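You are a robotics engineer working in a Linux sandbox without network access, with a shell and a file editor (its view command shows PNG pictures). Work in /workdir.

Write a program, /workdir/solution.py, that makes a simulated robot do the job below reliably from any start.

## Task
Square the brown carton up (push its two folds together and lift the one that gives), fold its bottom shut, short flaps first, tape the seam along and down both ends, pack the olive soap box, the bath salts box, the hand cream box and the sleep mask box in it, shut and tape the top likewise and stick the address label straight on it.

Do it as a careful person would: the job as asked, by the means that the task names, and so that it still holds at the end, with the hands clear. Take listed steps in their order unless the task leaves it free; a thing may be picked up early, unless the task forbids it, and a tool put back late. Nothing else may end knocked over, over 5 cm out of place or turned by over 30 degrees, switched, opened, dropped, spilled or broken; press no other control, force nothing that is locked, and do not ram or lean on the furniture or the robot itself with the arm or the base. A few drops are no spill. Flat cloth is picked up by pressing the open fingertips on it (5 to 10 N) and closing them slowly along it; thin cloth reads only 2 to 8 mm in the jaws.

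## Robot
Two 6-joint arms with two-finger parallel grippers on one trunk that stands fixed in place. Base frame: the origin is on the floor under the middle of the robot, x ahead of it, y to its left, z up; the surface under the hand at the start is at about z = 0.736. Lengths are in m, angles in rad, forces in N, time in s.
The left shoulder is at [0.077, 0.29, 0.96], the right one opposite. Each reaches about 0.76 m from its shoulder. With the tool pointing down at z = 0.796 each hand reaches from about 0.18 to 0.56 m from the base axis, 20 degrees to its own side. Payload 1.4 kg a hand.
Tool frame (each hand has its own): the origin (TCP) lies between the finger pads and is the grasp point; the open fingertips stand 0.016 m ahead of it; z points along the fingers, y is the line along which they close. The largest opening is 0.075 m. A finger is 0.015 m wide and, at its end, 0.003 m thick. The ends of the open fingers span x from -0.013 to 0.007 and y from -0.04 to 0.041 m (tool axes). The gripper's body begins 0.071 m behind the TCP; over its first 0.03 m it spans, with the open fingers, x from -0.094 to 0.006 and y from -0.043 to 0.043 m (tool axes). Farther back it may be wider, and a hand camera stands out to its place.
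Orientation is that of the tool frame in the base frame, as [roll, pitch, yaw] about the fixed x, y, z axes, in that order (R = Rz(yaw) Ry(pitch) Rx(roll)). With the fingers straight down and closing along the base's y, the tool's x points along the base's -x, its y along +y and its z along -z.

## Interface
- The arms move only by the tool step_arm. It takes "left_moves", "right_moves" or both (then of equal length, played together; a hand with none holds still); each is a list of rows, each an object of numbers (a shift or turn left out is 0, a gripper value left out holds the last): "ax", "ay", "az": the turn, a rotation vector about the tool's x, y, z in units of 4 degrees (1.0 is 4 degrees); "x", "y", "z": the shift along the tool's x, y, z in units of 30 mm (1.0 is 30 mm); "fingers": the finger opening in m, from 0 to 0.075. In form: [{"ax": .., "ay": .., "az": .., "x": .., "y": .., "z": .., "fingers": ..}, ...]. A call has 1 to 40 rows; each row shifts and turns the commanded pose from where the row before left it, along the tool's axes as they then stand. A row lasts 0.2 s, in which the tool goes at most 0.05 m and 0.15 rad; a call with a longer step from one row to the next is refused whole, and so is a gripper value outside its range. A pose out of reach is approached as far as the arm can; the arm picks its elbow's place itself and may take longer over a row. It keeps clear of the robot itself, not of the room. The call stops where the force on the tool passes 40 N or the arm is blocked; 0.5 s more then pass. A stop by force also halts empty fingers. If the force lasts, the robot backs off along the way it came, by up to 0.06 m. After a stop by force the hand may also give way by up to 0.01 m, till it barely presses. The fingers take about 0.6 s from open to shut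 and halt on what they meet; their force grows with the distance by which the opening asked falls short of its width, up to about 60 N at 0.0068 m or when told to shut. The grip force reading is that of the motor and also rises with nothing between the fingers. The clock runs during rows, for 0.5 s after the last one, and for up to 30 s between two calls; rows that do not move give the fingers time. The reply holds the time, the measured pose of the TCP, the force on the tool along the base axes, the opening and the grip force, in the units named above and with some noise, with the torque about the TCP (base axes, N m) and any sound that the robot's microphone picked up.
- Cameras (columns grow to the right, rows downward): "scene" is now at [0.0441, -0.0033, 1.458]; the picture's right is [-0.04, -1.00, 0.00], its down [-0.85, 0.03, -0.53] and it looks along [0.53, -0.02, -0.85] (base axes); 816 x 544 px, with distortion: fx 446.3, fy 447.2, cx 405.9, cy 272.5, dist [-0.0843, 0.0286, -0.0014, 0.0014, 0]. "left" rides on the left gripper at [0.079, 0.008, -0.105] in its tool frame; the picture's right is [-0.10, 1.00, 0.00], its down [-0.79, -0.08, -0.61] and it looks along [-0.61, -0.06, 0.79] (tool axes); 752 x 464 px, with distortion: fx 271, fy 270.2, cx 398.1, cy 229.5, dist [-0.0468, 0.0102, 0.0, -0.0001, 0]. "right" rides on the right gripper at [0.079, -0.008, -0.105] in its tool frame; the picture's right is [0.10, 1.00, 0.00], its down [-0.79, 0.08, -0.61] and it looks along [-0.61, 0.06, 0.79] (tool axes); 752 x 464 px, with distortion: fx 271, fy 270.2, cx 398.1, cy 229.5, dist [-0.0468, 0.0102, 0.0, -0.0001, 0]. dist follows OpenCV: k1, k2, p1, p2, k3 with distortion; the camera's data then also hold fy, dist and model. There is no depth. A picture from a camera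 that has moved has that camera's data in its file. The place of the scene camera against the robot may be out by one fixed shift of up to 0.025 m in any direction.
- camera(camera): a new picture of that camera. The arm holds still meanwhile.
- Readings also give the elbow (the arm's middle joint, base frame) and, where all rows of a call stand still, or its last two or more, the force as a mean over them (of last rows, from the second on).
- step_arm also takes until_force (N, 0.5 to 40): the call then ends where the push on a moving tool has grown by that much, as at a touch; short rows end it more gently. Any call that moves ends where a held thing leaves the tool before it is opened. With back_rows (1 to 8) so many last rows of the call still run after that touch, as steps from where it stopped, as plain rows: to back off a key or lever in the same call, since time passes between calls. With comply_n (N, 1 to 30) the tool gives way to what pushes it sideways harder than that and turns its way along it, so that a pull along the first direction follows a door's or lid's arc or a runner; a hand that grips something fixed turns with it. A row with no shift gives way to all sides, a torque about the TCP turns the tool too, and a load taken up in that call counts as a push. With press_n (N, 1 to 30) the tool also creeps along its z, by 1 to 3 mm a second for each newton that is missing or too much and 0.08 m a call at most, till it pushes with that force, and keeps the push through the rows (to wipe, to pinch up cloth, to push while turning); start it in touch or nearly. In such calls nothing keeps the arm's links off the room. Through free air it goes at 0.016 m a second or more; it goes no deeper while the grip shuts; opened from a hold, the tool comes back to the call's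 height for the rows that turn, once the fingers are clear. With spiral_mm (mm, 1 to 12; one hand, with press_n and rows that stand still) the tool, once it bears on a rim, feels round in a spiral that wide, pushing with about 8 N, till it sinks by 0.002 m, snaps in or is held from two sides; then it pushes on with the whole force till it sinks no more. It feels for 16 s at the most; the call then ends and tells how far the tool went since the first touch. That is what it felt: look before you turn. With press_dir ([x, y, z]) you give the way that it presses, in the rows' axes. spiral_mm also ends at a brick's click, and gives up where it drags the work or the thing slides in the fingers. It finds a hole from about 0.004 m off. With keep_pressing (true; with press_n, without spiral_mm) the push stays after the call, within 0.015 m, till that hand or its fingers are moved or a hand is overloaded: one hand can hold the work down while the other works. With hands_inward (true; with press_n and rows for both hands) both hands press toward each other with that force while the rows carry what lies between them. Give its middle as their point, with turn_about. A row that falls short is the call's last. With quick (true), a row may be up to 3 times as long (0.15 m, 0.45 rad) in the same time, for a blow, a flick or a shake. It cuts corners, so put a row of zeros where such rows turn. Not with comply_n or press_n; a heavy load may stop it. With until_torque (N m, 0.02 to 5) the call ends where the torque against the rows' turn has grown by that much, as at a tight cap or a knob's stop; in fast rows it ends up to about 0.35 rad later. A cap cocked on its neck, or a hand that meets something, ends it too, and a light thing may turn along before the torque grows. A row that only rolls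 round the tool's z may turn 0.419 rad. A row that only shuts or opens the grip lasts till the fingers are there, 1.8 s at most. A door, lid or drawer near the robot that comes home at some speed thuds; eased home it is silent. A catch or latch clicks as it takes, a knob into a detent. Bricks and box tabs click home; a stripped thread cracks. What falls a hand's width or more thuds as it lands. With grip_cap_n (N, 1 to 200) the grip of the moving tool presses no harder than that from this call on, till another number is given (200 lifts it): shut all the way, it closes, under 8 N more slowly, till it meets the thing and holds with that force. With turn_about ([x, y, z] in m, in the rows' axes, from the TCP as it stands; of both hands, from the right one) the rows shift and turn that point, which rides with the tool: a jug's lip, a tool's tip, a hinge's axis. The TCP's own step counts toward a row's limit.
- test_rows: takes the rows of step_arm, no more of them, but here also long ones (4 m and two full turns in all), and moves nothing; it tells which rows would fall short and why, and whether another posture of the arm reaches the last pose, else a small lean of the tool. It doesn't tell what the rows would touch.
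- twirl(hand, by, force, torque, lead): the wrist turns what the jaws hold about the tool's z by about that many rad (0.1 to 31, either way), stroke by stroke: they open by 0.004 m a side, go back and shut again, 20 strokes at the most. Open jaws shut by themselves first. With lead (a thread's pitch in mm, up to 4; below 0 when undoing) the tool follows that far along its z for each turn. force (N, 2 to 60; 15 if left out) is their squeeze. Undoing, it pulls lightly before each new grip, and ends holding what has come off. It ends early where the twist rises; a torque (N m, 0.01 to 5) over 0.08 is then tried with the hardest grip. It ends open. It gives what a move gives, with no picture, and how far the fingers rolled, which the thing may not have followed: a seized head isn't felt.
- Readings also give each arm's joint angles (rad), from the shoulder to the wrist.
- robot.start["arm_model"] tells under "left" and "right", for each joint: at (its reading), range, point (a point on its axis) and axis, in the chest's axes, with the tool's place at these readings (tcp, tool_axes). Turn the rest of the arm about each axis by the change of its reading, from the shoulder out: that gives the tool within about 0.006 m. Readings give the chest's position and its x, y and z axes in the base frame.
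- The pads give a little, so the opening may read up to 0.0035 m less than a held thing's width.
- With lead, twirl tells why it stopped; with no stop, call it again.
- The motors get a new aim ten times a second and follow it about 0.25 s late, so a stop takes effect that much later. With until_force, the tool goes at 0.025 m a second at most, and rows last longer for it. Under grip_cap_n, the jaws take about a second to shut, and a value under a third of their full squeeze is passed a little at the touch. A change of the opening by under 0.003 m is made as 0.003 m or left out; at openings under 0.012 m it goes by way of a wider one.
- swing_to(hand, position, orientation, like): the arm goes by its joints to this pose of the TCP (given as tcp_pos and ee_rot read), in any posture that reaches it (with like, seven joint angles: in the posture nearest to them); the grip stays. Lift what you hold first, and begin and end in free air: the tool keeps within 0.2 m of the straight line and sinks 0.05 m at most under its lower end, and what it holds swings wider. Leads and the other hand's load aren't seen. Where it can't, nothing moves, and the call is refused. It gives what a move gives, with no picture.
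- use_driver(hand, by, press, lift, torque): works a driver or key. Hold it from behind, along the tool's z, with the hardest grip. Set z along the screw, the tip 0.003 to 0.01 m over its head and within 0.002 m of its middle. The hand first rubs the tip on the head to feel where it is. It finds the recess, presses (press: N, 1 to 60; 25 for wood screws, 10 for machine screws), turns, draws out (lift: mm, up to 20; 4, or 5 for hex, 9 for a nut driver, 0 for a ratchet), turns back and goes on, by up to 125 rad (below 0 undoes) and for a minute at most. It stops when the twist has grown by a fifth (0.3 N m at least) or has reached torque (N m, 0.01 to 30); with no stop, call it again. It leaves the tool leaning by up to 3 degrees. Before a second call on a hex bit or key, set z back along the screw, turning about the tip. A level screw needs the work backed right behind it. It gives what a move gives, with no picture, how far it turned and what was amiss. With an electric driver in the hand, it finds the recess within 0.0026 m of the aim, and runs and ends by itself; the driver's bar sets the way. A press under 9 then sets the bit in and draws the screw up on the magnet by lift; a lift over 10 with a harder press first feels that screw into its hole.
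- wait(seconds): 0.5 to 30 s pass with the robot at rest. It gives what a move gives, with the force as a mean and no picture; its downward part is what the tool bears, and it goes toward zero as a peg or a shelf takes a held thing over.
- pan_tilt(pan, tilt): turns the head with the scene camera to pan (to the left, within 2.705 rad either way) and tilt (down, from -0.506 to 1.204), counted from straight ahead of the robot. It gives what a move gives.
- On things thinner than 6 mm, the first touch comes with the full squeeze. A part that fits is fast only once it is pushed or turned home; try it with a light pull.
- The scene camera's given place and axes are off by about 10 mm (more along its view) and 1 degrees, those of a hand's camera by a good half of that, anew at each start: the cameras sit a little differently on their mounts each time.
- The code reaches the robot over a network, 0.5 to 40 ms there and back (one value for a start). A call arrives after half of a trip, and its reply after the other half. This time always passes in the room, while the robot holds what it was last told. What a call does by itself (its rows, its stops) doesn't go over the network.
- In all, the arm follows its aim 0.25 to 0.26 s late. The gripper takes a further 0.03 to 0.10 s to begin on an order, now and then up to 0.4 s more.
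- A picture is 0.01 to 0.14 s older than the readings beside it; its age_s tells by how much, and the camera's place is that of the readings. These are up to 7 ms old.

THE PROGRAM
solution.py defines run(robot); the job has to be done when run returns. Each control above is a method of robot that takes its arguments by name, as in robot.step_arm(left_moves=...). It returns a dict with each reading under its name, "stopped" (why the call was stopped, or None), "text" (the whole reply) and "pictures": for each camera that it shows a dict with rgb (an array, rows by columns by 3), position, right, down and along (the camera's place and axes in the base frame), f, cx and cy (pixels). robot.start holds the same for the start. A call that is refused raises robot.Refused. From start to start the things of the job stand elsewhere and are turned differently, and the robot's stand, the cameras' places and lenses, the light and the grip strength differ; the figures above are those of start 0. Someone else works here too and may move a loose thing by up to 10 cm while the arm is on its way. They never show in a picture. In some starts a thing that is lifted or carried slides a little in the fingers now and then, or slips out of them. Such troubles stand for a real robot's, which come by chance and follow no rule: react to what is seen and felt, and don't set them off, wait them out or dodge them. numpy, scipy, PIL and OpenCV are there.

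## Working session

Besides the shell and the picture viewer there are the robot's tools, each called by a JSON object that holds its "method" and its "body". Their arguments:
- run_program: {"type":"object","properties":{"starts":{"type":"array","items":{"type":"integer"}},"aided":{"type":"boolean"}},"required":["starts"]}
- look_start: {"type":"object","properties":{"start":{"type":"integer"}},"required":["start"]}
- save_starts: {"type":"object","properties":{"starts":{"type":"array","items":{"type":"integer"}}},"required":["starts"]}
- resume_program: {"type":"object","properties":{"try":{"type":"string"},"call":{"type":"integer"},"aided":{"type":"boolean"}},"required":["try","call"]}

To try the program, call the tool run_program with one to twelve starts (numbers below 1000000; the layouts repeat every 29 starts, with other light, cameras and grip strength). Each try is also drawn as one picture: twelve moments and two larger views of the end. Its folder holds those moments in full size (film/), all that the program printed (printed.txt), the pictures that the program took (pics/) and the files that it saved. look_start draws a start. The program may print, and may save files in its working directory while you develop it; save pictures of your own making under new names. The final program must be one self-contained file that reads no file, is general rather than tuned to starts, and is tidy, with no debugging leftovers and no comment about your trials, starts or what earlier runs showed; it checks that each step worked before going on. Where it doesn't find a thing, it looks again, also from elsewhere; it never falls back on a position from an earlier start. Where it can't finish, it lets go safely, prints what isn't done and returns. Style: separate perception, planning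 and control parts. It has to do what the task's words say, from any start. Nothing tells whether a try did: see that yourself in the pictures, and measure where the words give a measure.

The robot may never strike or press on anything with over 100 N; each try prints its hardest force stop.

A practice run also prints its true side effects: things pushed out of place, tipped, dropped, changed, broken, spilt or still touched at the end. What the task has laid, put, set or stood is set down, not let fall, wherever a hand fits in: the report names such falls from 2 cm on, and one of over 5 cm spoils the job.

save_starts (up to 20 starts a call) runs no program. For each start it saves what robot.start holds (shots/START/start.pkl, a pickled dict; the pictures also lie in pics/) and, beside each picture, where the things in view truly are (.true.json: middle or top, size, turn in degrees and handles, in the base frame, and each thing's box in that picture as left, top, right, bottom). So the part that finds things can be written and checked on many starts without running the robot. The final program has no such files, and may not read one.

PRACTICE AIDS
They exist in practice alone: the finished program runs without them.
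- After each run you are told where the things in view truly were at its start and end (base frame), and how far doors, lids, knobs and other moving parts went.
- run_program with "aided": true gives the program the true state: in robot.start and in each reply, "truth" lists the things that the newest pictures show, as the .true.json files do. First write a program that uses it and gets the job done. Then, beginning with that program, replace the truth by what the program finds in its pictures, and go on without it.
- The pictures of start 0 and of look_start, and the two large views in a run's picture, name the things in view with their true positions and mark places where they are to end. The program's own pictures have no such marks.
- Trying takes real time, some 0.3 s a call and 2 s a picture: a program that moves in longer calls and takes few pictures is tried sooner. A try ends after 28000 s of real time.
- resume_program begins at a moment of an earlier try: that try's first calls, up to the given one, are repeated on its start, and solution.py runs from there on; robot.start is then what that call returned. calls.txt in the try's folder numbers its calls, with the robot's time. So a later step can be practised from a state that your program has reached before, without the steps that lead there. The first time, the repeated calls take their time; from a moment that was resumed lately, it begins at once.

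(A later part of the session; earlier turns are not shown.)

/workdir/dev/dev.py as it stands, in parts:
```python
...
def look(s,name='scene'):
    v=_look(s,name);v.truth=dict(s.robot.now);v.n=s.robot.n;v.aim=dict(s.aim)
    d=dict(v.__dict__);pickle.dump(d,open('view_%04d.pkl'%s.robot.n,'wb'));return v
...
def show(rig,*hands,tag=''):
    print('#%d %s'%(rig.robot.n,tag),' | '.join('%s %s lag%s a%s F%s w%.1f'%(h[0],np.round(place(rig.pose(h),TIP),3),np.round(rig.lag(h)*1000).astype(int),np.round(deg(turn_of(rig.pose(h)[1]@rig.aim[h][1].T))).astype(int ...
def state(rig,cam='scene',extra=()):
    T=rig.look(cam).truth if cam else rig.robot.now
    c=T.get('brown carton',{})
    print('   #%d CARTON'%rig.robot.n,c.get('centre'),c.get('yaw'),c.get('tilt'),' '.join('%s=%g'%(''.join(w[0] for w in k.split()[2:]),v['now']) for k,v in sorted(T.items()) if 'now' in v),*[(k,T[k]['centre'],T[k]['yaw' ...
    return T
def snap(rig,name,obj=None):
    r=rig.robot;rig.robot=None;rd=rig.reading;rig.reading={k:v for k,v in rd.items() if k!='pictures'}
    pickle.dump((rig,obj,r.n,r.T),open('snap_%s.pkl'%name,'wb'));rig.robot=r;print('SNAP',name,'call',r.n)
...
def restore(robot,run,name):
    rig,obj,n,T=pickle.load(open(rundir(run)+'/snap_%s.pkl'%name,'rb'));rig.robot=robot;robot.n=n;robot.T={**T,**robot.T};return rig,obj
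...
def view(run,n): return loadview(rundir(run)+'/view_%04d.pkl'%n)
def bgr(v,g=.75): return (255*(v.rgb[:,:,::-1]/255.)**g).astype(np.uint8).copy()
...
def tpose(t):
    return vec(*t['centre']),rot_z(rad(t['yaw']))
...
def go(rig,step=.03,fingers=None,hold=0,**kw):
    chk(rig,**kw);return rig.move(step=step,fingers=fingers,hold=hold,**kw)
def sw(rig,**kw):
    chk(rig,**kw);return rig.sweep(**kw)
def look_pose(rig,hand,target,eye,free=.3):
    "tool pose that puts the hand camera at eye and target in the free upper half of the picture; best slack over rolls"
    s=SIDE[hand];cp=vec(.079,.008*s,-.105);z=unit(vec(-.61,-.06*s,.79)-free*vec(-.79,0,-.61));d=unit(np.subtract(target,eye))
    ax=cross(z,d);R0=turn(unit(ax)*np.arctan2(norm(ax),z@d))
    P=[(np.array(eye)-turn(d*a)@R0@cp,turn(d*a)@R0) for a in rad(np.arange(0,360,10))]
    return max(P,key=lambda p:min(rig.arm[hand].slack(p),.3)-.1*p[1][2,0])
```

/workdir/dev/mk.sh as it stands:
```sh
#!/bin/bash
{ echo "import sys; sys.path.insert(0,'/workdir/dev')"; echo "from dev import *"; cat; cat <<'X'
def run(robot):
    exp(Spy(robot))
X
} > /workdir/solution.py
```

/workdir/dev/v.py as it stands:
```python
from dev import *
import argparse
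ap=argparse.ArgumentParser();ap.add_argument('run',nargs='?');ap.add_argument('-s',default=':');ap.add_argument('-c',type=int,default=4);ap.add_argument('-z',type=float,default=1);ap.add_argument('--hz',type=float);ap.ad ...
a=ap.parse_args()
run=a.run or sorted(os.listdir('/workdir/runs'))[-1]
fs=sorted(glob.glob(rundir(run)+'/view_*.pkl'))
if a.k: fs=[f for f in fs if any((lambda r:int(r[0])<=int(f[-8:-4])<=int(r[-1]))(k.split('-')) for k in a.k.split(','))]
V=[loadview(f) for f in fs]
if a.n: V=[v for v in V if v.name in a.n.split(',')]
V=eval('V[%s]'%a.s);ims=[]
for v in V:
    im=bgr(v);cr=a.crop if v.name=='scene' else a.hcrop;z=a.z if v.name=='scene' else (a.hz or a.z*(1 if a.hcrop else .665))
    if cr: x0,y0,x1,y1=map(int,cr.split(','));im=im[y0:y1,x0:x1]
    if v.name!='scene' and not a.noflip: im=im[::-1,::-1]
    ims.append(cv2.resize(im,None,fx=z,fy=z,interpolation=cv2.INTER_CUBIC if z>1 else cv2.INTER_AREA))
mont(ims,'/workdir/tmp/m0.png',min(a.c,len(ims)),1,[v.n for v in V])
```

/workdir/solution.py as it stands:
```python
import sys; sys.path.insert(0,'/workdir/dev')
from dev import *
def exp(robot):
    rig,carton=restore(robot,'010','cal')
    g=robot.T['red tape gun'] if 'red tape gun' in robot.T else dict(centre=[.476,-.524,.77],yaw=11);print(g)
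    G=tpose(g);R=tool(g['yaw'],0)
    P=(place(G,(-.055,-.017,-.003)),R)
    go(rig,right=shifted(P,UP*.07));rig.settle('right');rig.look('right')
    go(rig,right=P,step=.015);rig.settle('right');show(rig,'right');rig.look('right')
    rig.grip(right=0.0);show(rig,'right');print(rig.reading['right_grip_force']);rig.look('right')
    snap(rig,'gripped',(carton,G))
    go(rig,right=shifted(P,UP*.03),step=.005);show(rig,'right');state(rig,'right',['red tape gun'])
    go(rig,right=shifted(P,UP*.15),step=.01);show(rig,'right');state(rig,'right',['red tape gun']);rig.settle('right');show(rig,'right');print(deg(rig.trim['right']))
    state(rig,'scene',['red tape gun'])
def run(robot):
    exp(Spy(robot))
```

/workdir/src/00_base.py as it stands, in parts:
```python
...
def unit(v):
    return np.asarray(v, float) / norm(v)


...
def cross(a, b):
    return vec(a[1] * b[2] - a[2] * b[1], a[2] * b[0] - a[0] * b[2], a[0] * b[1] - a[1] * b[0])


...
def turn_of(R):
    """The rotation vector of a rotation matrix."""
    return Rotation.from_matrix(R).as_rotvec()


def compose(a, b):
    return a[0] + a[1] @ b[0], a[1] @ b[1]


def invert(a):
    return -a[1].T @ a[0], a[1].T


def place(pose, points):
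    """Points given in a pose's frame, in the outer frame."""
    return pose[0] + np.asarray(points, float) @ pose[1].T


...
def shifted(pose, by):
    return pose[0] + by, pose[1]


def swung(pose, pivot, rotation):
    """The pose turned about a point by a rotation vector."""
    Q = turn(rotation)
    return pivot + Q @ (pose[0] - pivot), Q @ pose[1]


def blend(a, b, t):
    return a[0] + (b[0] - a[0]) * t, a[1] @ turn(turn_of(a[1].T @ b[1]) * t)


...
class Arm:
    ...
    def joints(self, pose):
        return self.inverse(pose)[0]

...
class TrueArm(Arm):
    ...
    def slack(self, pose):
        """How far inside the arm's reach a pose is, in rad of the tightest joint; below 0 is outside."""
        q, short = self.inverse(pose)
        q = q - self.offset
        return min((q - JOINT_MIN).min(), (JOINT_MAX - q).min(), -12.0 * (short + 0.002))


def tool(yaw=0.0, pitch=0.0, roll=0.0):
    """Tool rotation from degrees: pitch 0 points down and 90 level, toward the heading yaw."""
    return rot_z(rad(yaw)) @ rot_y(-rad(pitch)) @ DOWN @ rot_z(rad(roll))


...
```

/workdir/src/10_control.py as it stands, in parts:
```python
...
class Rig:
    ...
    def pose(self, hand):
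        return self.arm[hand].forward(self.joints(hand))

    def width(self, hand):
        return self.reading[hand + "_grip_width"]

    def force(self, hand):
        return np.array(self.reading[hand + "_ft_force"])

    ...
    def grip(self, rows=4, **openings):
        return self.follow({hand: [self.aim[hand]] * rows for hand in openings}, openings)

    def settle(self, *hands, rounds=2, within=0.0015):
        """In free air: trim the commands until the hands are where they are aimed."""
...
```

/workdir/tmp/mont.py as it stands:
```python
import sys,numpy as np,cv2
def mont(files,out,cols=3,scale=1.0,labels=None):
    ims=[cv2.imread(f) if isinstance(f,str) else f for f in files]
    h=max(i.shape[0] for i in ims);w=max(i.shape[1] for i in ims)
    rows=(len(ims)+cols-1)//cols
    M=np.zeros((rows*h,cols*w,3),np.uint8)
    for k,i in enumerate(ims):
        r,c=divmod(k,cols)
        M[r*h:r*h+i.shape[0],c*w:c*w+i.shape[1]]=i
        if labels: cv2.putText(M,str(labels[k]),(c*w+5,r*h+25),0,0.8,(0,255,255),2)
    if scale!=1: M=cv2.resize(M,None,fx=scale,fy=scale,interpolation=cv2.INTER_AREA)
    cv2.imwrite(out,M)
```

{"method": "resume_program", "body": {"try": "010_start14", "call": 42, "aided": true}}

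```text
start 14: the program ran to its end; ended at 82 s after 15 calls; force stops 0; side effects: tape gun is still touched; picture: runs/011_start14/film.png
truly, at the start (base frame, m): brown carton middle [0.415, -0.135, 0.743], turned -92.0 degrees; olive soap box middle [0.365, 0.076, 0.757], turned 79.0 degrees; brown carton inside top [0.371, -0.133, 0.824], turned -92.0 degrees; bath salts box middle [0.437, 0.221, 0.763], turned 77.0 degrees; hand cream box middle [0.474, 0.082, 0.757], turned 60.0 degrees; sleep mask box middle [0.337, 0.208, 0.755], turned 159.0 degrees; address label middle [0.608, 0.067, 0.816], turned -90.0 degrees; brown carton left bottom flap middle [0.329, -0.101, 0.749], turned to 0.0 degrees (shut 90.0, open 0.0); brown carton front bottom flap middle [0.324, -0.131, 0.743], turned to 0.0 degrees (shut 90.0, open 0.0); brown carton left wall middle [0.416, -0.104, 0.749], turned to 2.0 degrees (shut 90.0, open 0.0); brown carton back bottom flap middle [0.318, -0.291, 0.752], turned to 0.0 degrees (shut 90.0, open 0.0); brown carton back wall middle [0.409, -0.294, 0.752], turned to 178.0 degrees (shut 90.0, open 0.0); brown carton left top flap middle [0.504, -0.108, 0.749], turned to 0.0 degrees (shut 90.0, open 0.0); twine spool middle [0.407, 0.32, 0.786], turned -87.0 degrees; brown carton front top flap middle [0.507, -0.138, 0.743], turned to 0.0 degrees (shut 90.0, open 0.0); brown carton back top flap middle [0.5, -0.298, 0.752], turned to 0.0 degrees (shut 90.0, open 0.0)
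truly, at the end (base frame, m): brown carton middle [0.415, -0.135, 0.743], turned -92.0 degrees; olive soap box middle [0.365, 0.076, 0.757], turned 79.0 degrees; brown carton inside top [0.371, -0.133, 0.824], turned -92.0 degrees; bath salts box middle [0.437, 0.221, 0.763], turned 77.0 degrees; hand cream box middle [0.474, 0.082, 0.757], turned 60.0 degrees; sleep mask box middle [0.337, 0.208, 0.755], turned 159.0 degrees; address label middle [0.608, 0.067, 0.816], turned -90.0 degrees; red tape gun middle [0.482, -0.511, 0.918], turned 7.0 degrees; brown carton right wall middle [0.408, -0.325, 0.746], turned to 2.0 degrees (shut 90.0, open 0.0); note pad middle [0.462, -0.748, 0.747], turned -95.0 degrees; brown carton right top flap middle [0.495, -0.328, 0.746], turned to -0.0 degrees (shut 90.0, open 0.0); brown carton back wall middle [0.409, -0.294, 0.752], turned to 178.0 degrees (shut 90.0, open 0.0); brown carton right bottom flap middle [0.321, -0.321, 0.746], turned to -0.0 degrees (shut 90.0, open 0.0); brown carton back top flap middle [0.5, -0.298, 0.752], turned to 0.0 degrees (shut 90.0, open 0.0); brown carton back bottom flap middle [0.318, -0.291, 0.752], turned to 0.0 degrees (shut 90.0, open 0.0); twine spool middle [0.407, 0.32, 0.786], turned -87.0 degrees
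truly, parts that move: brown carton left bottom flap turns from 90 (shut) to 0 (open) degrees: 0 at the start, 0 to 0 on the way, 0 at the end; brown carton front bottom flap turns from 90 (shut) to 0 (open) degrees: 0 at the start, 0 to 0 on the way, 0 at the end; brown carton left wall turns from 90 (shut) to 0 (open) degrees: 2 at the start, 2 to 2 on the way, 2 at the end; brown carton back bottom flap turns from 90 (shut) to 0 (open) degrees: 0 at the start, 0 to 0 on the way, 0 at the end; brown carton back wall turns from 90 (shut) to 0 (open) degrees: 178 at the start, 178 to 178 on the way, 178 at the end; brown carton left top flap turns from 90 (shut) to 0 (open) degrees: 0 at the start, 0 to 0 on the way, 0 at the end; brown carton front top flap turns from 90 (shut) to 0 (open) degrees: 0 at the start, 0 to 0 on the way, 0 at the end; brown carton back top flap turns from 90 (shut) to 0 (open) degrees: 0 at the start, 0 to 0 on the way, 0 at the end
{'name': 'red tape gun', 'centre': [0.476, -0.514, 0.77], 'size': [0.307, 0.125, 0.058], 'yaw': 8.0, 'tilt': 0, 'foot_top_z': [0.741, 0.799], 'handles': [[0.386, -0.545, 0.77]]}
#48  r [ 0.423 -0.538  0.754] lag[-1  0  3] a[0 0 0] F[-1 -2  7] w74.7
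#50  r [ 0.422 -0.538  0.75 ] lag[-2  0 -1] a[0 0 0] F[-3  1  5] w21.8
54.1
SNAP gripped call 51
#52  r [ 0.417 -0.535  0.763] lag[ -7   3 -18] a[1 2 0] F[-1  1 -4] w21.8
   #53 CARTON [0.415, -0.135, 0.743] -92.0 0 bbf=0 btf=0 bw=178 rbf=-0 rtf=-0 rw=2 ('red tape gun', [0.476, -0.508, 0.777], 7.0, 2)
#54  r [ 0.422 -0.537  0.882] lag[ -2   1 -19] a[1 2 0] F[-4  2 -6] w21.8
   #55 CARTON [0.415, -0.135, 0.743] -92.0 0 bbf=0 btf=0 bw=178 rbf=-0 rtf=-0 rw=2 ('red tape gun', [0.48, -0.511, 0.898], 7.0, 2)
#56  r [ 0.425 -0.539  0.901] lag[1 0 0] a[0 0 0] F[ 7 -3 -2] w21.8
[-0.2582 -1.1063 -1.3119 -0.1448 -0.9152  0.4702]
   #57 CARTON [0.415, -0.135, 0.743] -92.0 0 bbf=0 btf=0 bw=178 rbf=-0 rtf=-0 rw=2 ('red tape gun', [0.482, -0.511, 0.918], 7.0, 0)
```

```bash
cd /workdir && cat >> dev/dev.py <<'E'
ROLLER=vec(.141,-.05,0)
def gun_at(roller,travel,elev):
    a=rad(elev);U=-(np.cos(a)*travel+np.sin(a)*UP);V=-np.sin(a)*travel+np.cos(a)*UP;R=np.column_stack([U,V,cross(U,V)])
    return np.asarray(roller)-R@ROLLER,R
E
dev/mk.sh <<'E'
def exp(robot):
    rig,(carton,G)=restore(robot,'011','gripped')
    P=rig.aim['right'];piv=place(G,(.04,.01,0));P2=swung(P,piv,UP*rad(22))
    go(rig,right=[shifted(P,UP*.012),shifted(blend(P,P2,.5),UP*.012),shifted(P2,UP*.012),P2],step=.01);rig.grip(right=.06)
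    go(rig,right=shifted(P2,UP*.08));T=state(rig,'right',['red tape gun']);g=T['red tape gun'];G=tpose(g)
    P=(place(G,(-.06,-.018,-.003)),tool(g['yaw']+180,0));print(np.round(deg(rig.arm['right'].joints(P))))
    sw(rig,right=shifted(P,UP*.08));rig.settle('right');rig.look('right')
    go(rig,right=P,step=.015);rig.settle('right');rig.grip(right=0.0);show(rig,'right')
    go(rig,right=shifted(P,UP*.2),step=.02);show(rig,'right');rig.settle('right');T=state(rig,'right',['red tape gun'])
    TG=compose(invert(G),P)
    H=lambda r,e:compose(gun_at(r,Y,e),TG)
    sw(rig,right=H(vec(.42,-.2,.85),60));show(rig,'right');rig.settle('right');show(rig,'right');print(deg(rig.trim['right']))
    T=state(rig,'scene',['red tape gun']);print(T.get('red tape gun'))
    snap(rig,'held',(carton,TG))
    r=vec(.42,-.2,.86)
    for eye in [(.52,-.05,.9),(.3,-.05,.87),(.42,-.03,.86)]:
        sw(rig,left=look_pose(rig,'left',r,vec(*eye)+vec(0,.08,.05)));rig.look('left')
E
```

```text
(no output)
```

{"method": "resume_program", "body": {"try": "011_start14", "call": 51, "aided": true}}

```text
start 14: the program ran to its end; ended at 115 s after 26 calls; force stops 0; side effects: tape gun is still touched; picture: runs/012_start14/film.png
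truly, at the start (base frame, m): brown carton middle [0.415, -0.135, 0.743], turned -92.0 degrees; olive soap box middle [0.365, 0.076, 0.757], turned 79.0 degrees; brown carton inside top [0.371, -0.133, 0.824], turned -92.0 degrees; bath salts box middle [0.437, 0.221, 0.763], turned 77.0 degrees; hand cream box middle [0.474, 0.082, 0.757], turned 60.0 degrees; sleep mask box middle [0.337, 0.208, 0.755], turned 159.0 degrees; address label middle [0.608, 0.067, 0.816], turned -90.0 degrees; brown carton left bottom flap middle [0.329, -0.101, 0.749], turned to 0.0 degrees (shut 90.0, open 0.0); brown carton front bottom flap middle [0.324, -0.131, 0.743], turned to 0.0 degrees (shut 90.0, open 0.0); brown carton left wall middle [0.416, -0.104, 0.749], turned to 2.0 degrees (shut 90.0, open 0.0); brown carton back bottom flap middle [0.318, -0.291, 0.752], turned to 0.0 degrees (shut 90.0, open 0.0); brown carton back wall middle [0.409, -0.294, 0.752], turned to 178.0 degrees (shut 90.0, open 0.0); brown carton left top flap middle [0.504, -0.108, 0.749], turned to 0.0 degrees (shut 90.0, open 0.0); twine spool middle [0.407, 0.32, 0.786], turned -87.0 degrees; brown carton front top flap middle [0.507, -0.138, 0.743], turned to 0.0 degrees (shut 90.0, open 0.0); brown carton back top flap middle [0.5, -0.298, 0.752], turned to 0.0 degrees (shut 90.0, open 0.0)
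truly, at the end (base frame, m): olive soap box middle [0.365, 0.076, 0.757], turned 79.0 degrees; brown carton inside top [0.371, -0.133, 0.824], turned -92.0 degrees; bath salts box middle [0.437, 0.221, 0.763], turned 77.0 degrees; hand cream box middle [0.474, 0.082, 0.757], turned 60.0 degrees; sleep mask box middle [0.337, 0.208, 0.755], turned 159.0 degrees; address label middle [0.608, 0.067, 0.816], turned -90.0 degrees; red tape gun middle [0.421, -0.171, 1.005], turned -86.0 degrees; brown carton left wall middle [0.416, -0.104, 0.749], turned to 2.0 degrees (shut 90.0, open 0.0); brown carton left bottom flap middle [0.329, -0.101, 0.749], turned to 0.0 degrees (shut 90.0, open 0.0); brown carton front bottom flap middle [0.324, -0.131, 0.743], turned to 0.0 degrees (shut 90.0, open 0.0); brown carton left top flap middle [0.504, -0.108, 0.749], turned to 0.0 degrees (shut 90.0, open 0.0); brown carton front top flap middle [0.507, -0.138, 0.743], turned to 0.0 degrees (shut 90.0, open 0.0); brown carton back wall middle [0.409, -0.294, 0.752], turned to 178.0 degrees (shut 90.0, open 0.0); brown carton back bottom flap middle [0.318, -0.291, 0.752], turned to 0.0 degrees (shut 90.0, open 0.0); brown carton back top flap middle [0.5, -0.298, 0.752], turned to 0.0 degrees (shut 90.0, open 0.0); label feeder middle [0.634, 0.067, 0.778], turned -90.0 degrees
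truly, parts that move: brown carton left bottom flap turns from 90 (shut) to 0 (open) degrees: 0 at the start, 0 to 0 on the way, 0 at the end; brown carton front bottom flap turns from 90 (shut) to 0 (open) degrees: 0 at the start, 0 to 0 on the way, 0 at the end; brown carton left wall turns from 90 (shut) to 0 (open) degrees: 2 at the start, 2 to 2 on the way, 2 at the end; brown carton back bottom flap turns from 90 (shut) to 0 (open) degrees: 0 at the start, 0 to 0 on the way, 0 at the end; brown carton back wall turns from 90 (shut) to 0 (open) degrees: 178 at the start, 178 to 178 on the way, 178 at the end; brown carton left top flap turns from 90 (shut) to 0 (open) degrees: 0 at the start, 0 to 0 on the way, 0 at the end; brown carton front top flap turns from 90 (shut) to 0 (open) degrees: 0 at the start, 0 to 0 on the way, 0 at the end; brown carton back top flap turns from 90 (shut) to 0 (open) degrees: 0 at the start, 0 to 0 on the way, 0 at the end
   #55 CARTON None None None bbf=0 btf=0 bw=178 rbf=-0 rtf=-0 rw=2 ('red tape gun', [0.491, -0.519, 0.77], 28.0, 0)
[-40.  49.  85.  46.  90. 112.]
#63  r [ 0.445 -0.562  0.749] lag[-1  1 -2] a[0 0 0] F[-2  2  0] w21.8
#64  r [ 0.439 -0.564  0.942] lag[-7 -1 -9] a[-1  3  0] F[-2  2 -5] w21.8
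   #67 CARTON None None None bbf=0 btf=0 bw=178 ('red tape gun', [0.49, -0.518, 0.969], 28.0, 0)
#68  r [ 0.438 -0.113  1.033] lag[-1 14 -7] a[-1  2  4] F[ 2  3 -5] w21.8
#70  r [ 0.438 -0.128  1.042] lag[-1 -1  2] a[0 0 0] F[ 3  3 -4] w21.8
[-0.5353 -0.8059 -1.4809 -3.0769 -0.4632 -1.9039]
   #71 CARTON None None None bbf=0 btf=0 bw=178 fbf=0 ftf=0 lbf=0 ltf=0 lw=2 ('red tape gun', [0.421, -0.165, 1.001], -86.0, 91)
{'name': 'red tape gun', 'centre': [0.421, -0.165, 1.001], 'size': [0.307, 0.125, 0.058], 'yaw': -86.0, 'tilt': 91, 'foot_top_z': [0.836, 1.165], 'handles': [[0.417, -0.104, 1.073]]}
SNAP held call 71
  #74 left hand out of reach, approached as far as the arm can: row 6 (row 6: the arm would meet the other arm; short by 0.012 m and 0.122 rad)
```

```bash
cd /workdir && python3 dev/v.py -k 71-90 -c 2 --crop 0,0,816,544 --hz 1.05 -z .95
```

```text
(no output)
```

View /workdir/tmp/m0.png

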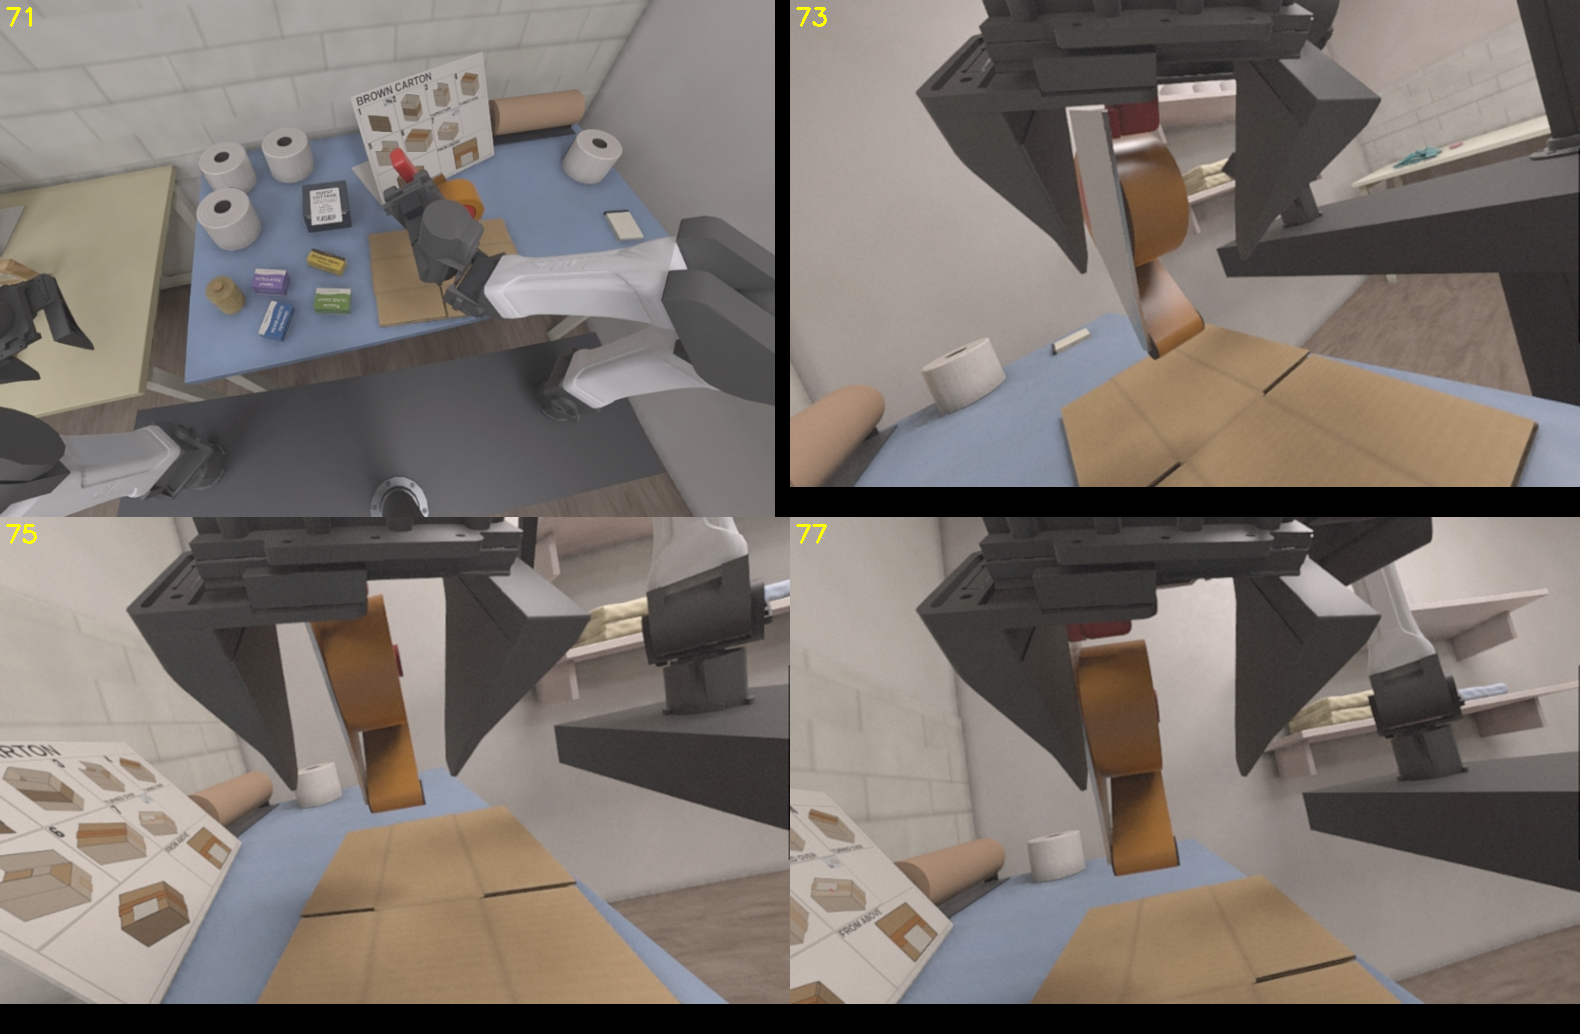

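```bash
cd /workdir && dev/mk.sh <<'E'
def exp(robot):
    rig,(carton,TG)=restore(robot,'012','held')
    H=lambda r,e,t=Y:compose(gun_at(r,t,e),TG)
    r=vec(.42,-.06,.9)
    sw(rig,right=H(vec(.42,-.15,.88),100))
    for e,eye,t in [(130,(.36,.08,.93),Y),(180,(.33,.04,.97),Y),(180,(.3,-.01,.92),unit([.5,1,0])),(200,(.42,.03,1.0),Y),(160,(.31,.03,.9),unit([.4,1,0]))]:
        sw(rig,right=H(r,e,t));rig.settle('right',rounds=1)
        sw(rig,left=look_pose(rig,'left',r,r+(vec(*eye)-r)*1.15,.45));rig.look('left');show(rig)
    rig.look()
E
```

```text
(no output)
```

{"method": "resume_program", "body": {"try": "012_start14", "call": 20, "aided": true}}

```text
start 14: the program ran to its end; ended at 54 s after 18 calls; force stops 0; side effects: supply carton back bottom is still touched; picture: runs/013_start14/film.png
truly, at the start (base frame, m): brown carton middle [0.415, -0.135, 0.743], turned -92.0 degrees; olive soap box middle [0.365, 0.076, 0.757], turned 79.0 degrees; brown carton inside top [0.371, -0.133, 0.824], turned -92.0 degrees; bath salts box middle [0.437, 0.221, 0.763], turned 77.0 degrees; hand cream box middle [0.474, 0.082, 0.757], turned 60.0 degrees; sleep mask box middle [0.337, 0.208, 0.755], turned 159.0 degrees; address label middle [0.608, 0.067, 0.816], turned -90.0 degrees; brown carton left bottom flap middle [0.329, -0.101, 0.749], turned to 0.0 degrees (shut 90.0, open 0.0); brown carton front bottom flap middle [0.324, -0.131, 0.743], turned to 0.0 degrees (shut 90.0, open 0.0); brown carton left wall middle [0.416, -0.104, 0.749], turned to 2.0 degrees (shut 90.0, open 0.0); brown carton back bottom flap middle [0.318, -0.291, 0.752], turned to 0.0 degrees (shut 90.0, open 0.0); brown carton back wall middle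 [0.409, -0.294, 0.752], turned to 178.0 degrees (shut 90.0, open 0.0); brown carton left top flap middle [0.504, -0.108, 0.749], turned to 0.0 degrees (shut 90.0, open 0.0); twine spool middle [0.407, 0.32, 0.786], turned -87.0 degrees; brown carton front top flap middle [0.507, -0.138, 0.743], turned to 0.0 degrees (shut 90.0, open 0.0); brown carton back top flap middle [0.5, -0.298, 0.752], turned to 0.0 degrees (shut 90.0, open 0.0)
truly, at the end (base frame, m): olive soap box middle [0.365, 0.076, 0.757], turned 79.0 degrees; brown carton inside top [0.328, -0.107, 0.825], turned -89.0 degrees; sleep mask box middle [0.337, 0.208, 0.755], turned 159.0 degrees; address label middle [0.608, 0.067, 0.816], turned -90.0 degrees; brown carton back wall middle [0.375, -0.266, 0.752], turned to 178.0 degrees (shut 90.0, open 0.0); brown carton back bottom flap middle [0.284, -0.268, 0.752], turned to 0.5 degrees (shut 90.0, open 0.0); brown carton back top flap middle [0.467, -0.265, 0.752], turned to 0.0 degrees (shut 90.0, open 0.0); brown carton front bottom flap middle [0.281, -0.108, 0.743], turned to 0.1 degrees (shut 90.0, open 0.0); brown carton left wall middle [0.372, -0.076, 0.749], turned to 2.0 degrees (shut 90.0, open 0.0); brown carton left top flap middle [0.46, -0.075, 0.749], turned to 0.0 degrees (shut 90.0, open 0.0); brown carton front top flap middle [0.464, -0.105, 0.743], turned to 0.0 degrees (shut 90.0, open 0.0); red tape gun middle [0.476, -0.514, 0.77], turned 8.0 degrees; brown carton left bottom flap middle [0.285, -0.078, 0.749], turned to 0.0 degrees (shut 90.0, open 0.0); label feeder middle [0.634, 0.067, 0.778], turned -90.0 degrees; leaflet middle [0.801, -0.246, 0.874], turned -68.0 degrees
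truly, parts that move: brown carton left bottom flap turns from 90 (shut) to 0 (open) degrees: 0 at the start, 0 to 0 on the way, 0 at the end; brown carton front bottom flap turns from 90 (shut) to 0 (open) degrees: 0 at the start, 0 to 0.1 on the way, 0.1 at the end; brown carton left wall turns from 90 (shut) to 0 (open) degrees: 2 at the start, 2 to 2 on the way, 2 at the end; brown carton back bottom flap turns from 90 (shut) to 0 (open) degrees: 0 at the start, 0 to 0.5 on the way, 0.5 at the end; brown carton back wall turns from 90 (shut) to 0 (open) degrees: 178 at the start, 178 to 178 on the way, 178 at the end; brown carton left top flap turns from 90 (shut) to 0 (open) degrees: 0 at the start, 0 to 0 on the way, 0 at the end; brown carton front top flap turns from 90 (shut) to 0 (open) degrees: 0 at the start, 0 to 0 on the way, 0 at the end; brown carton back top flap turns from 90 (shut) to 0 (open) degrees: 0 at the start, 0 to 0 on the way, 0 at the end
#76  l [ 0.424 -0.041  0.982] lag[20 -9 27] a[-3  2  2] F[0 1 1] w75.1 | r [ 0.157 -0.635  1.049] lag[-282 -421   16] a[ 61  55 -60] F[ 0  0 -2] w75.1
!! slack right -0.97 [ 0.423 -0.261  0.868] [  -1.   64.  165. -140.   89.   90.]
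  #77 right hand out of reach, approached as far as the arm can: row 7 (row 7: joint 4 at its end (1 is at the shoulder); short by 0.02 m and 0.07 rad)
#79  l [ 0.434 -0.06   0.985] lag[22 -8 24] a[-3  2  2] F[-2  3 -1] w75.1 | r [ 0.068 -0.494  0.997] lag[0 0 0] a[0 0 0] F[ 0 -2  1] w75.1
!! slack right -1.44 [ 0.333 -0.241  0.868] [  47.   85.  172. -167.  163.   90.]
  #80 right hand out of reach, approached as far as the arm can: row 22 (row 22: the arm would meet the robot's body; short by 0.017 m and 0.07 rad)
#82  l [ 0.433 -0.07   0.969] lag[ 22 -10  19] a[-2  2  2] F[ 2 -1  1] w75.1 | r [ 0.364 -0.328  0.793] lag[-4 -3 -5] a[-1  2  0] F[3 0 3] w75.1
!! slack right -1.1 [ 0.423 -0.238  0.801] [   7.   87.  150. -147.   97.  110.]
  #83 right hand out of reach, approached as far as the arm can: row 1 (row 1: the arm would meet the robot's body; short by 0.026 m and 0.122 rad)
#85  l [ 0.441 -0.094  0.971] lag[ 24 -11  25] a[-3  1  2] F[ 1 -1  0] w75.1 | r [ 0.364 -0.326  0.792] lag[0 0 0] a[0 0 0] F[ 2 -1  2] w75.1
!! slack right -0.69 [ 0.349 -0.247  0.939] [  37.   28.  186. -124.  149.   70.]
  #86 right hand out of reach, approached as far as the arm can: row 1 (row 1: the arm would meet the robot's body; short by 0.029 m and 0.122 rad)
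#88  l [ 0.421 -0.055  0.973] lag[ 23 -10  24] a[-3  2  2] F[ 2 -3 -1] w75.1 | r [ 0.363 -0.326  0.793] lag[0 0 0] a[0 0 0] F[ 0 -1  2] w75.1
```

```bash
cd /workdir && tail -30 runs/012_start14/calls.txt | cut -c1-100
```

```text
48 74.0 s step_arm
49 74.0 s camera
50 75.7 s step_arm
51 75.8 s camera
52 78.7 s step_arm
53 80.5 s step_arm
54 81.6 s step_arm
55 81.6 s camera
56 87.4 s step_arm
57 88.1 s step_arm
58 88.9 s step_arm
59 88.9 s camera
60 90.6 s step_arm
61 91.4 s step_arm
62 92.1 s step_arm
63 93.8 s step_arm
64 96.6 s step_arm
65 97.4 s step_arm
66 98.2 s step_arm
67 98.2 s camera
68 104.4 s step_arm
69 105.2 s step_arm
70 105.9 s step_arm
71 106.0 s camera
72 111.5 s step_arm
73 111.5 s camera
74 113.3 s step_arm
75 113.3 s camera
76 114.5 s step_arm
77 114.5 s camera
```

```bash
cd /workdir && dev/mk.sh <<'E'
def exp(robot):
    rig,(carton,TG)=restore(robot,'012','held')
    H=lambda r,e,t=Y:compose(gun_at(r,t,e),TG)
    r=vec(.5,.0,.95)
    sw(rig,right=H(vec(.45,-.12,.92),100))
    for e,eye in [(130,(.42,.14,.98)),(150,(.35,.07,.95)),(150,(.44,.1,1.06)),(175,(.38,.08,1.0))]:
        sw(rig,right=H(r,e));rig.settle('right',rounds=1)
        sw(rig,left=look_pose(rig,'left',r,vec(*eye),.5));rig.look('left');show(rig)
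    rig.look()
E
cat > dev/dry.py <<'E'
"dry run of solution.py with an ideal robot: prints slack warnings only"
import sys;sys.path.insert(0,'/workdir/dev')
import dev
from dev import *
def follow(s,paths,fingers=None,hold=0):
    for h,p in paths.items():
        sl=min(s.arm[h].slack(x) for x in p)
        if sl<0: print('  path slack',h,round(sl,2))
        s.aim[h]=p[-1]
    return True
Rig.follow=follow;Rig.pose=lambda s,h:s.aim[h];Rig.settle=lambda s,*a,**k:None;Rig.look=lambda s,n='scene':types.SimpleNamespace(truth=s.robot.T);Rig.turn_head=lambda *a:None;Rig.wait=lambda *a:None
dev.show=lambda *a,**k:None;dev.state=lambda rig,*a,**k:rig.robot.T;dev.snap=lambda *a,**k:None
ns={};exec(open('/workdir/solution.py').read(),ns);ns['exp'](types.SimpleNamespace(T={},now={},n=0))
E
python3 dev/dry.py
```

```text
!! slack right -0.16 [ 0.503 -0.203  0.936] [ 12.  29. 154. -93. 102.  85.]
  path slack right -0.16
```

```bash
cd /workdir && sed -i 's/(175,(.38,.08,1.0))/(165,(.38,.08,1.0))/' solution.py && python3 dev/dry.py
```

```text
(no output)
```

{"method": "resume_program", "body": {"try": "012_start14", "call": 71, "aided": true}}

```text
start 14: the program ran to its end; ended at 126 s after 18 calls; force stops 0; side effects: tape gun is still touched; picture: runs/014_start14/film.png
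truly, at the start (base frame, m): brown carton middle [0.415, -0.135, 0.743], turned -92.0 degrees; olive soap box middle [0.365, 0.076, 0.757], turned 79.0 degrees; brown carton inside top [0.371, -0.133, 0.824], turned -92.0 degrees; bath salts box middle [0.437, 0.221, 0.763], turned 77.0 degrees; hand cream box middle [0.474, 0.082, 0.757], turned 60.0 degrees; sleep mask box middle [0.337, 0.208, 0.755], turned 159.0 degrees; address label middle [0.608, 0.067, 0.816], turned -90.0 degrees; brown carton left bottom flap middle [0.329, -0.101, 0.749], turned to 0.0 degrees (shut 90.0, open 0.0); brown carton front bottom flap middle [0.324, -0.131, 0.743], turned to 0.0 degrees (shut 90.0, open 0.0); brown carton left wall middle [0.416, -0.104, 0.749], turned to 2.0 degrees (shut 90.0, open 0.0); brown carton back bottom flap middle [0.318, -0.291, 0.752], turned to 0.0 degrees (shut 90.0, open 0.0); brown carton back wall middle [0.409, -0.294, 0.752], turned to 178.0 degrees (shut 90.0, open 0.0); brown carton left top flap middle [0.504, -0.108, 0.749], turned to 0.0 degrees (shut 90.0, open 0.0); twine spool middle [0.407, 0.32, 0.786], turned -87.0 degrees; brown carton front top flap middle [0.507, -0.138, 0.743], turned to 0.0 degrees (shut 90.0, open 0.0); brown carton back top flap middle [0.5, -0.298, 0.752], turned to 0.0 degrees (shut 90.0, open 0.0)
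truly, at the end (base frame, m): olive soap box middle [0.365, 0.076, 0.757], turned 79.0 degrees; brown carton inside top [0.371, -0.133, 0.824], turned -92.0 degrees; bath salts box middle [0.437, 0.221, 0.763], turned 77.0 degrees; hand cream box middle [0.474, 0.082, 0.757], turned 60.0 degrees; sleep mask box middle [0.337, 0.208, 0.755], turned 159.0 degrees; address label middle [0.608, 0.067, 0.816], turned -90.0 degrees; red tape gun middle [0.505, -0.148, 0.931], turned 84.0 degrees; brown carton front top flap middle [0.507, -0.138, 0.743], turned to 0.0 degrees (shut 90.0, open 0.0); brown carton left top flap middle [0.504, -0.108, 0.749], turned to 0.0 degrees (shut 90.0, open 0.0); brown carton back top flap middle [0.5, -0.298, 0.752], turned to 0.0 degrees (shut 90.0, open 0.0); brown carton left wall middle [0.416, -0.104, 0.749], turned to 2.0 degrees (shut 90.0, open 0.0); brown carton back wall middle [0.409, -0.294, 0.752], turned to 178.0 degrees (shut 90.0, open 0.0); label feeder middle [0.634, 0.067, 0.778], turned -90.0 degrees; brown carton front bottom flap middle [0.324, -0.131, 0.743], turned to 0.0 degrees (shut 90.0, open 0.0); brown carton left bottom flap middle [0.329, -0.101, 0.749], turned to 0.0 degrees (shut 90.0, open 0.0); brown carton back bottom flap middle [0.318, -0.291, 0.752], turned to 0.0 degrees (shut 90.0, open 0.0)
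truly, parts that move: brown carton left bottom flap turns from 90 (shut) to 0 (open) degrees: 0 at the start, 0 to 0 on the way, 0 at the end; brown carton front bottom flap turns from 90 (shut) to 0 (open) degrees: 0 at the start, 0 to 0 on the way, 0 at the end; brown carton left wall turns from 90 (shut) to 0 (open) degrees: 2 at the start, 2 to 2 on the way, 2 at the end; brown carton back bottom flap turns from 90 (shut) to 0 (open) degrees: 0 at the start, 0 to 0 on the way, 0 at the end; brown carton back wall turns from 90 (shut) to 0 (open) degrees: 178 at the start, 178 to 178 on the way, 178 at the end; brown carton left top flap turns from 90 (shut) to 0 (open) degrees: 0 at the start, 0 to 0 on the way, 0 at the end; brown carton front top flap turns from 90 (shut) to 0 (open) degrees: 0 at the start, 0 to 0 on the way, 0 at the end; brown carton back top flap turns from 90 (shut) to 0 (open) degrees: 0 at the start, 0 to 0 on the way, 0 at the end
#76  l [0.487 0.015 1.005] lag[ 0  0 -4] a[0 1 0] F[0 0 2] w75.1 | r [ 0.521 -0.155  1.08 ] lag[ 2 -2 -4] a[0 0 0] F[-2 -1 -5] w21.8
#80  l [0.469 0.01  1.002] lag[ 0  0 -2] a[0 1 0] F[ 3 -2  0] w75.1 | r [ 0.52  -0.19   1.022] lag[ 1  0 -1] a[0 0 0] F[ 0  0 -3] w21.8
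#84  l [ 0.495 -0.022  1.004] lag[ 0  0 -2] a[0 0 0] F[-3  0 -1] w75.1 | r [ 0.52  -0.19   1.021] lag[ 1  0 -2] a[0 0 0] F[ 2  0 -5] w21.8
#88  l [0.502 0.002 1.005] lag[ 1  1 -2] a[0 0 0] F[ 3 -2  0] w75.1 | r [ 0.519 -0.202  0.962] lag[ 0  0 -9] a[0 2 0] F[ 0  0 -3] w21.8
```

```bash
cd /workdir && python3 dev/v.py -c 2 -n left --hz 1.05
```

```text
(no output)
```

View /workdir/tmp/m0.png

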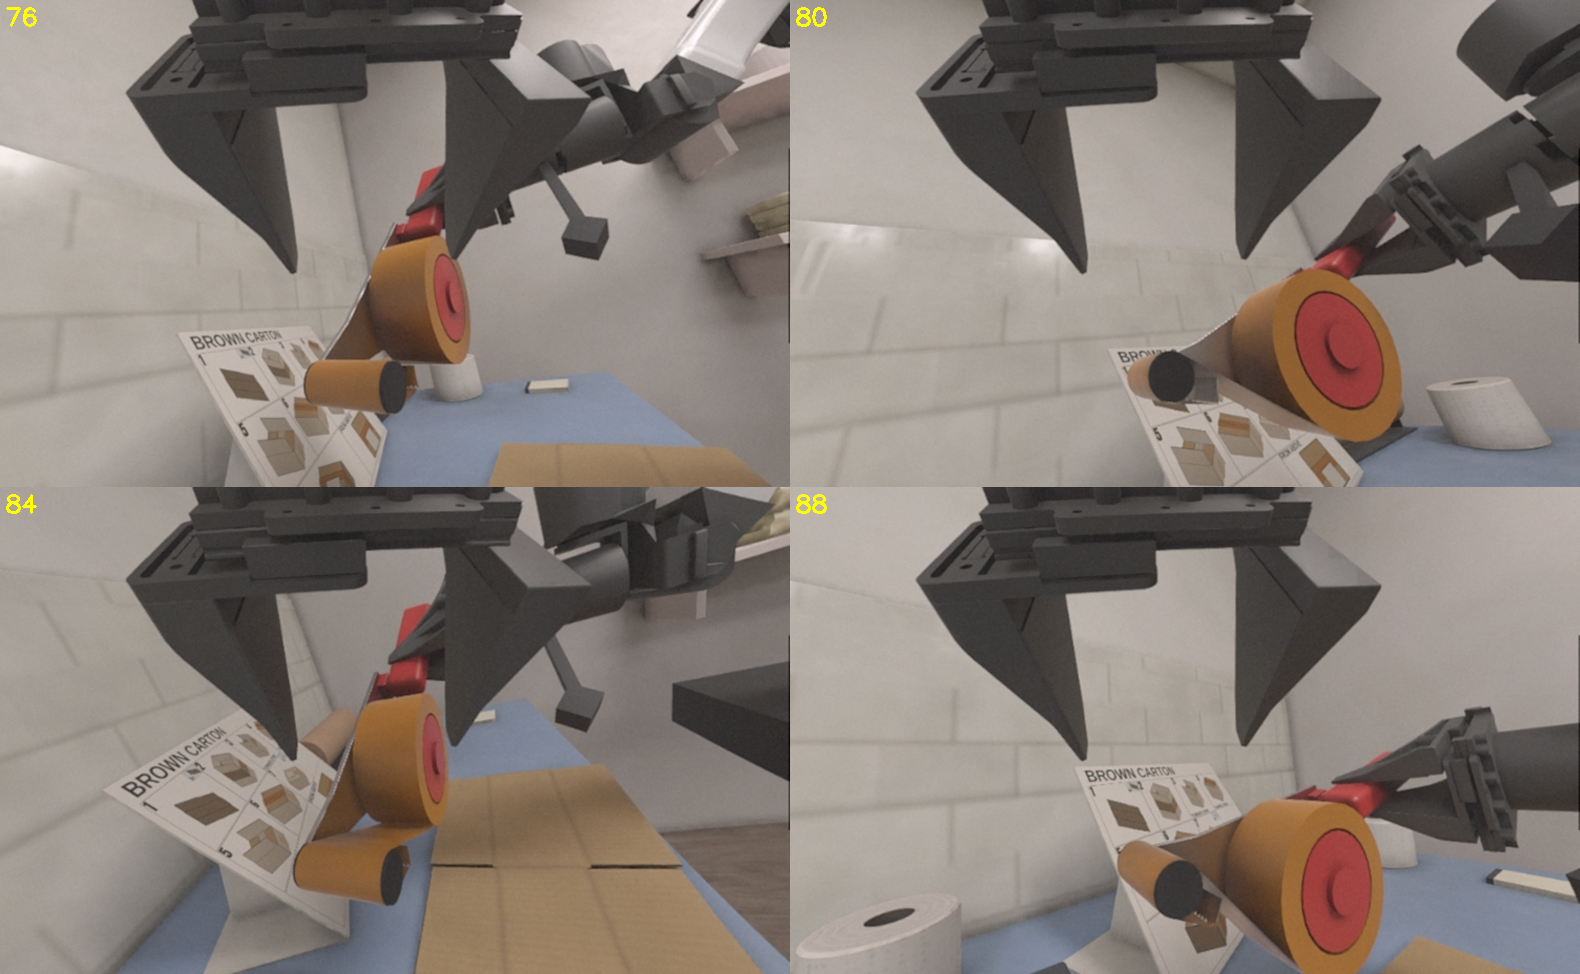

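```bash
cd /workdir && cat > tmp/z.py <<'E'
import sys; sys.path.insert(0,'/workdir/dev')
from dev import *
ims=[]
for n,c in [(76,(370,360)),(80,(380,362)),(84,(360,372)),(88,(385,385))]:
    im=bgr(view('014',n),.6)[::-1,::-1];ims.append(cv2.resize(im[c[1]-55:c[1]+55,c[0]-80:c[0]+80],None,fx=4.5,fy=4.5,interpolation=cv2.INTER_CUBIC))
mont(ims,'/workdir/tmp/m0.png',2,1,[76,80,84,88])
E
python3 tmp/z.py
```

```text
(no output)
```

View /workdir/tmp/m0.png

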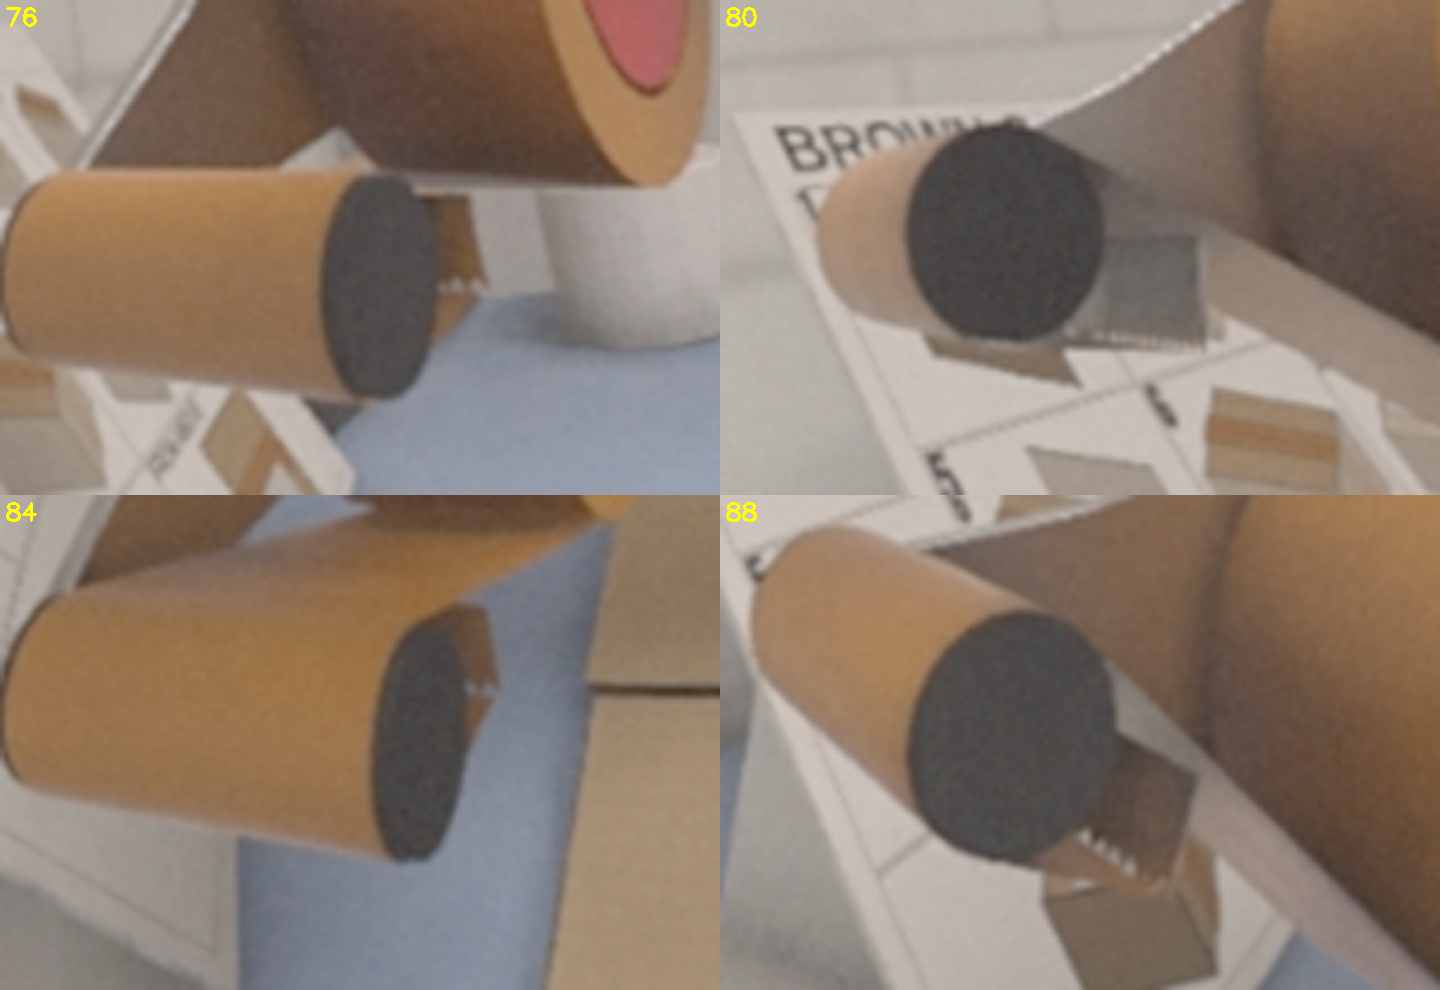

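```bash
cd /workdir && cat >> dev/dev.py <<'E'
def roller(rig,TG,tag=''):
    G=compose(rig.pose('right'),invert(TG));A=compose(rig.aim['right'],invert(TG));r=place(G,ROLLER)
    print('#%d %s roller'%(rig.robot.n,tag),np.round(r,4),'lag',np.round((r-place(A,ROLLER))*1000).astype(int),'a',np.round(deg(turn_of(G[1]@A[1].T))).astype(int),'F',np.round(rig.force('right')).astype(int),'M',np.round(rig.reading['right_moment'],2),'w%.1f'%(rig.width('right')*1000))
E
dev/mk.sh <<'E'
def exp(robot):
    rig,(carton,TG)=restore(robot,'012','held')
    H=lambda y,z,e:compose(gun_at(vec(.47,y,z),Y,e),TG)
    z=.7405+.0136+.0125
    sw(rig,right=H(-.33,z+.04,80));rig.settle('right');roller(rig,TG)
    sw(rig,left=look_pose(rig,'left',vec(.47,-.27,.76),vec(.33,-.1,.87),.45));rig.look('left')
    for dz in (.01,.0,-.008,-.016):
        go(rig,right=H(-.33,z+dz,80),step=.005);roller(rig,TG)
    rig.look('left')
    for y in (-.30,-.26,-.22):
        go(rig,right=H(y,z-.016,80),step=.005);roller(rig,TG);state(rig,'left')
    snap(rig,'laid',(carton,TG))
    go(rig,right=H(-.21,z+.03,80),step=.005);roller(rig,TG);state(rig,'left')
    go(rig,right=H(-.21,z+.03,120),step=.01);roller(rig,TG);state(rig,'left')
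    go(rig,right=H(-.21,z+.06,140),step=.01);roller(rig,TG);state(rig,'left')
E
python3 dev/dry.py 2>&1 | grep -v roller
```

```text
!! slack right -0.07 [ 0.473 -0.385  0.931] [-26.  22. 156. -88.  64.  50.]
  path slack right -0.07
```

```bash
cd /workdir && sed -i 's/H(-.21,z+.06,140)/H(-.19,z+.07,135)/' solution.py && python3 dev/dry.py 2>&1 | grep -v roller
```

```text
(no output)
```

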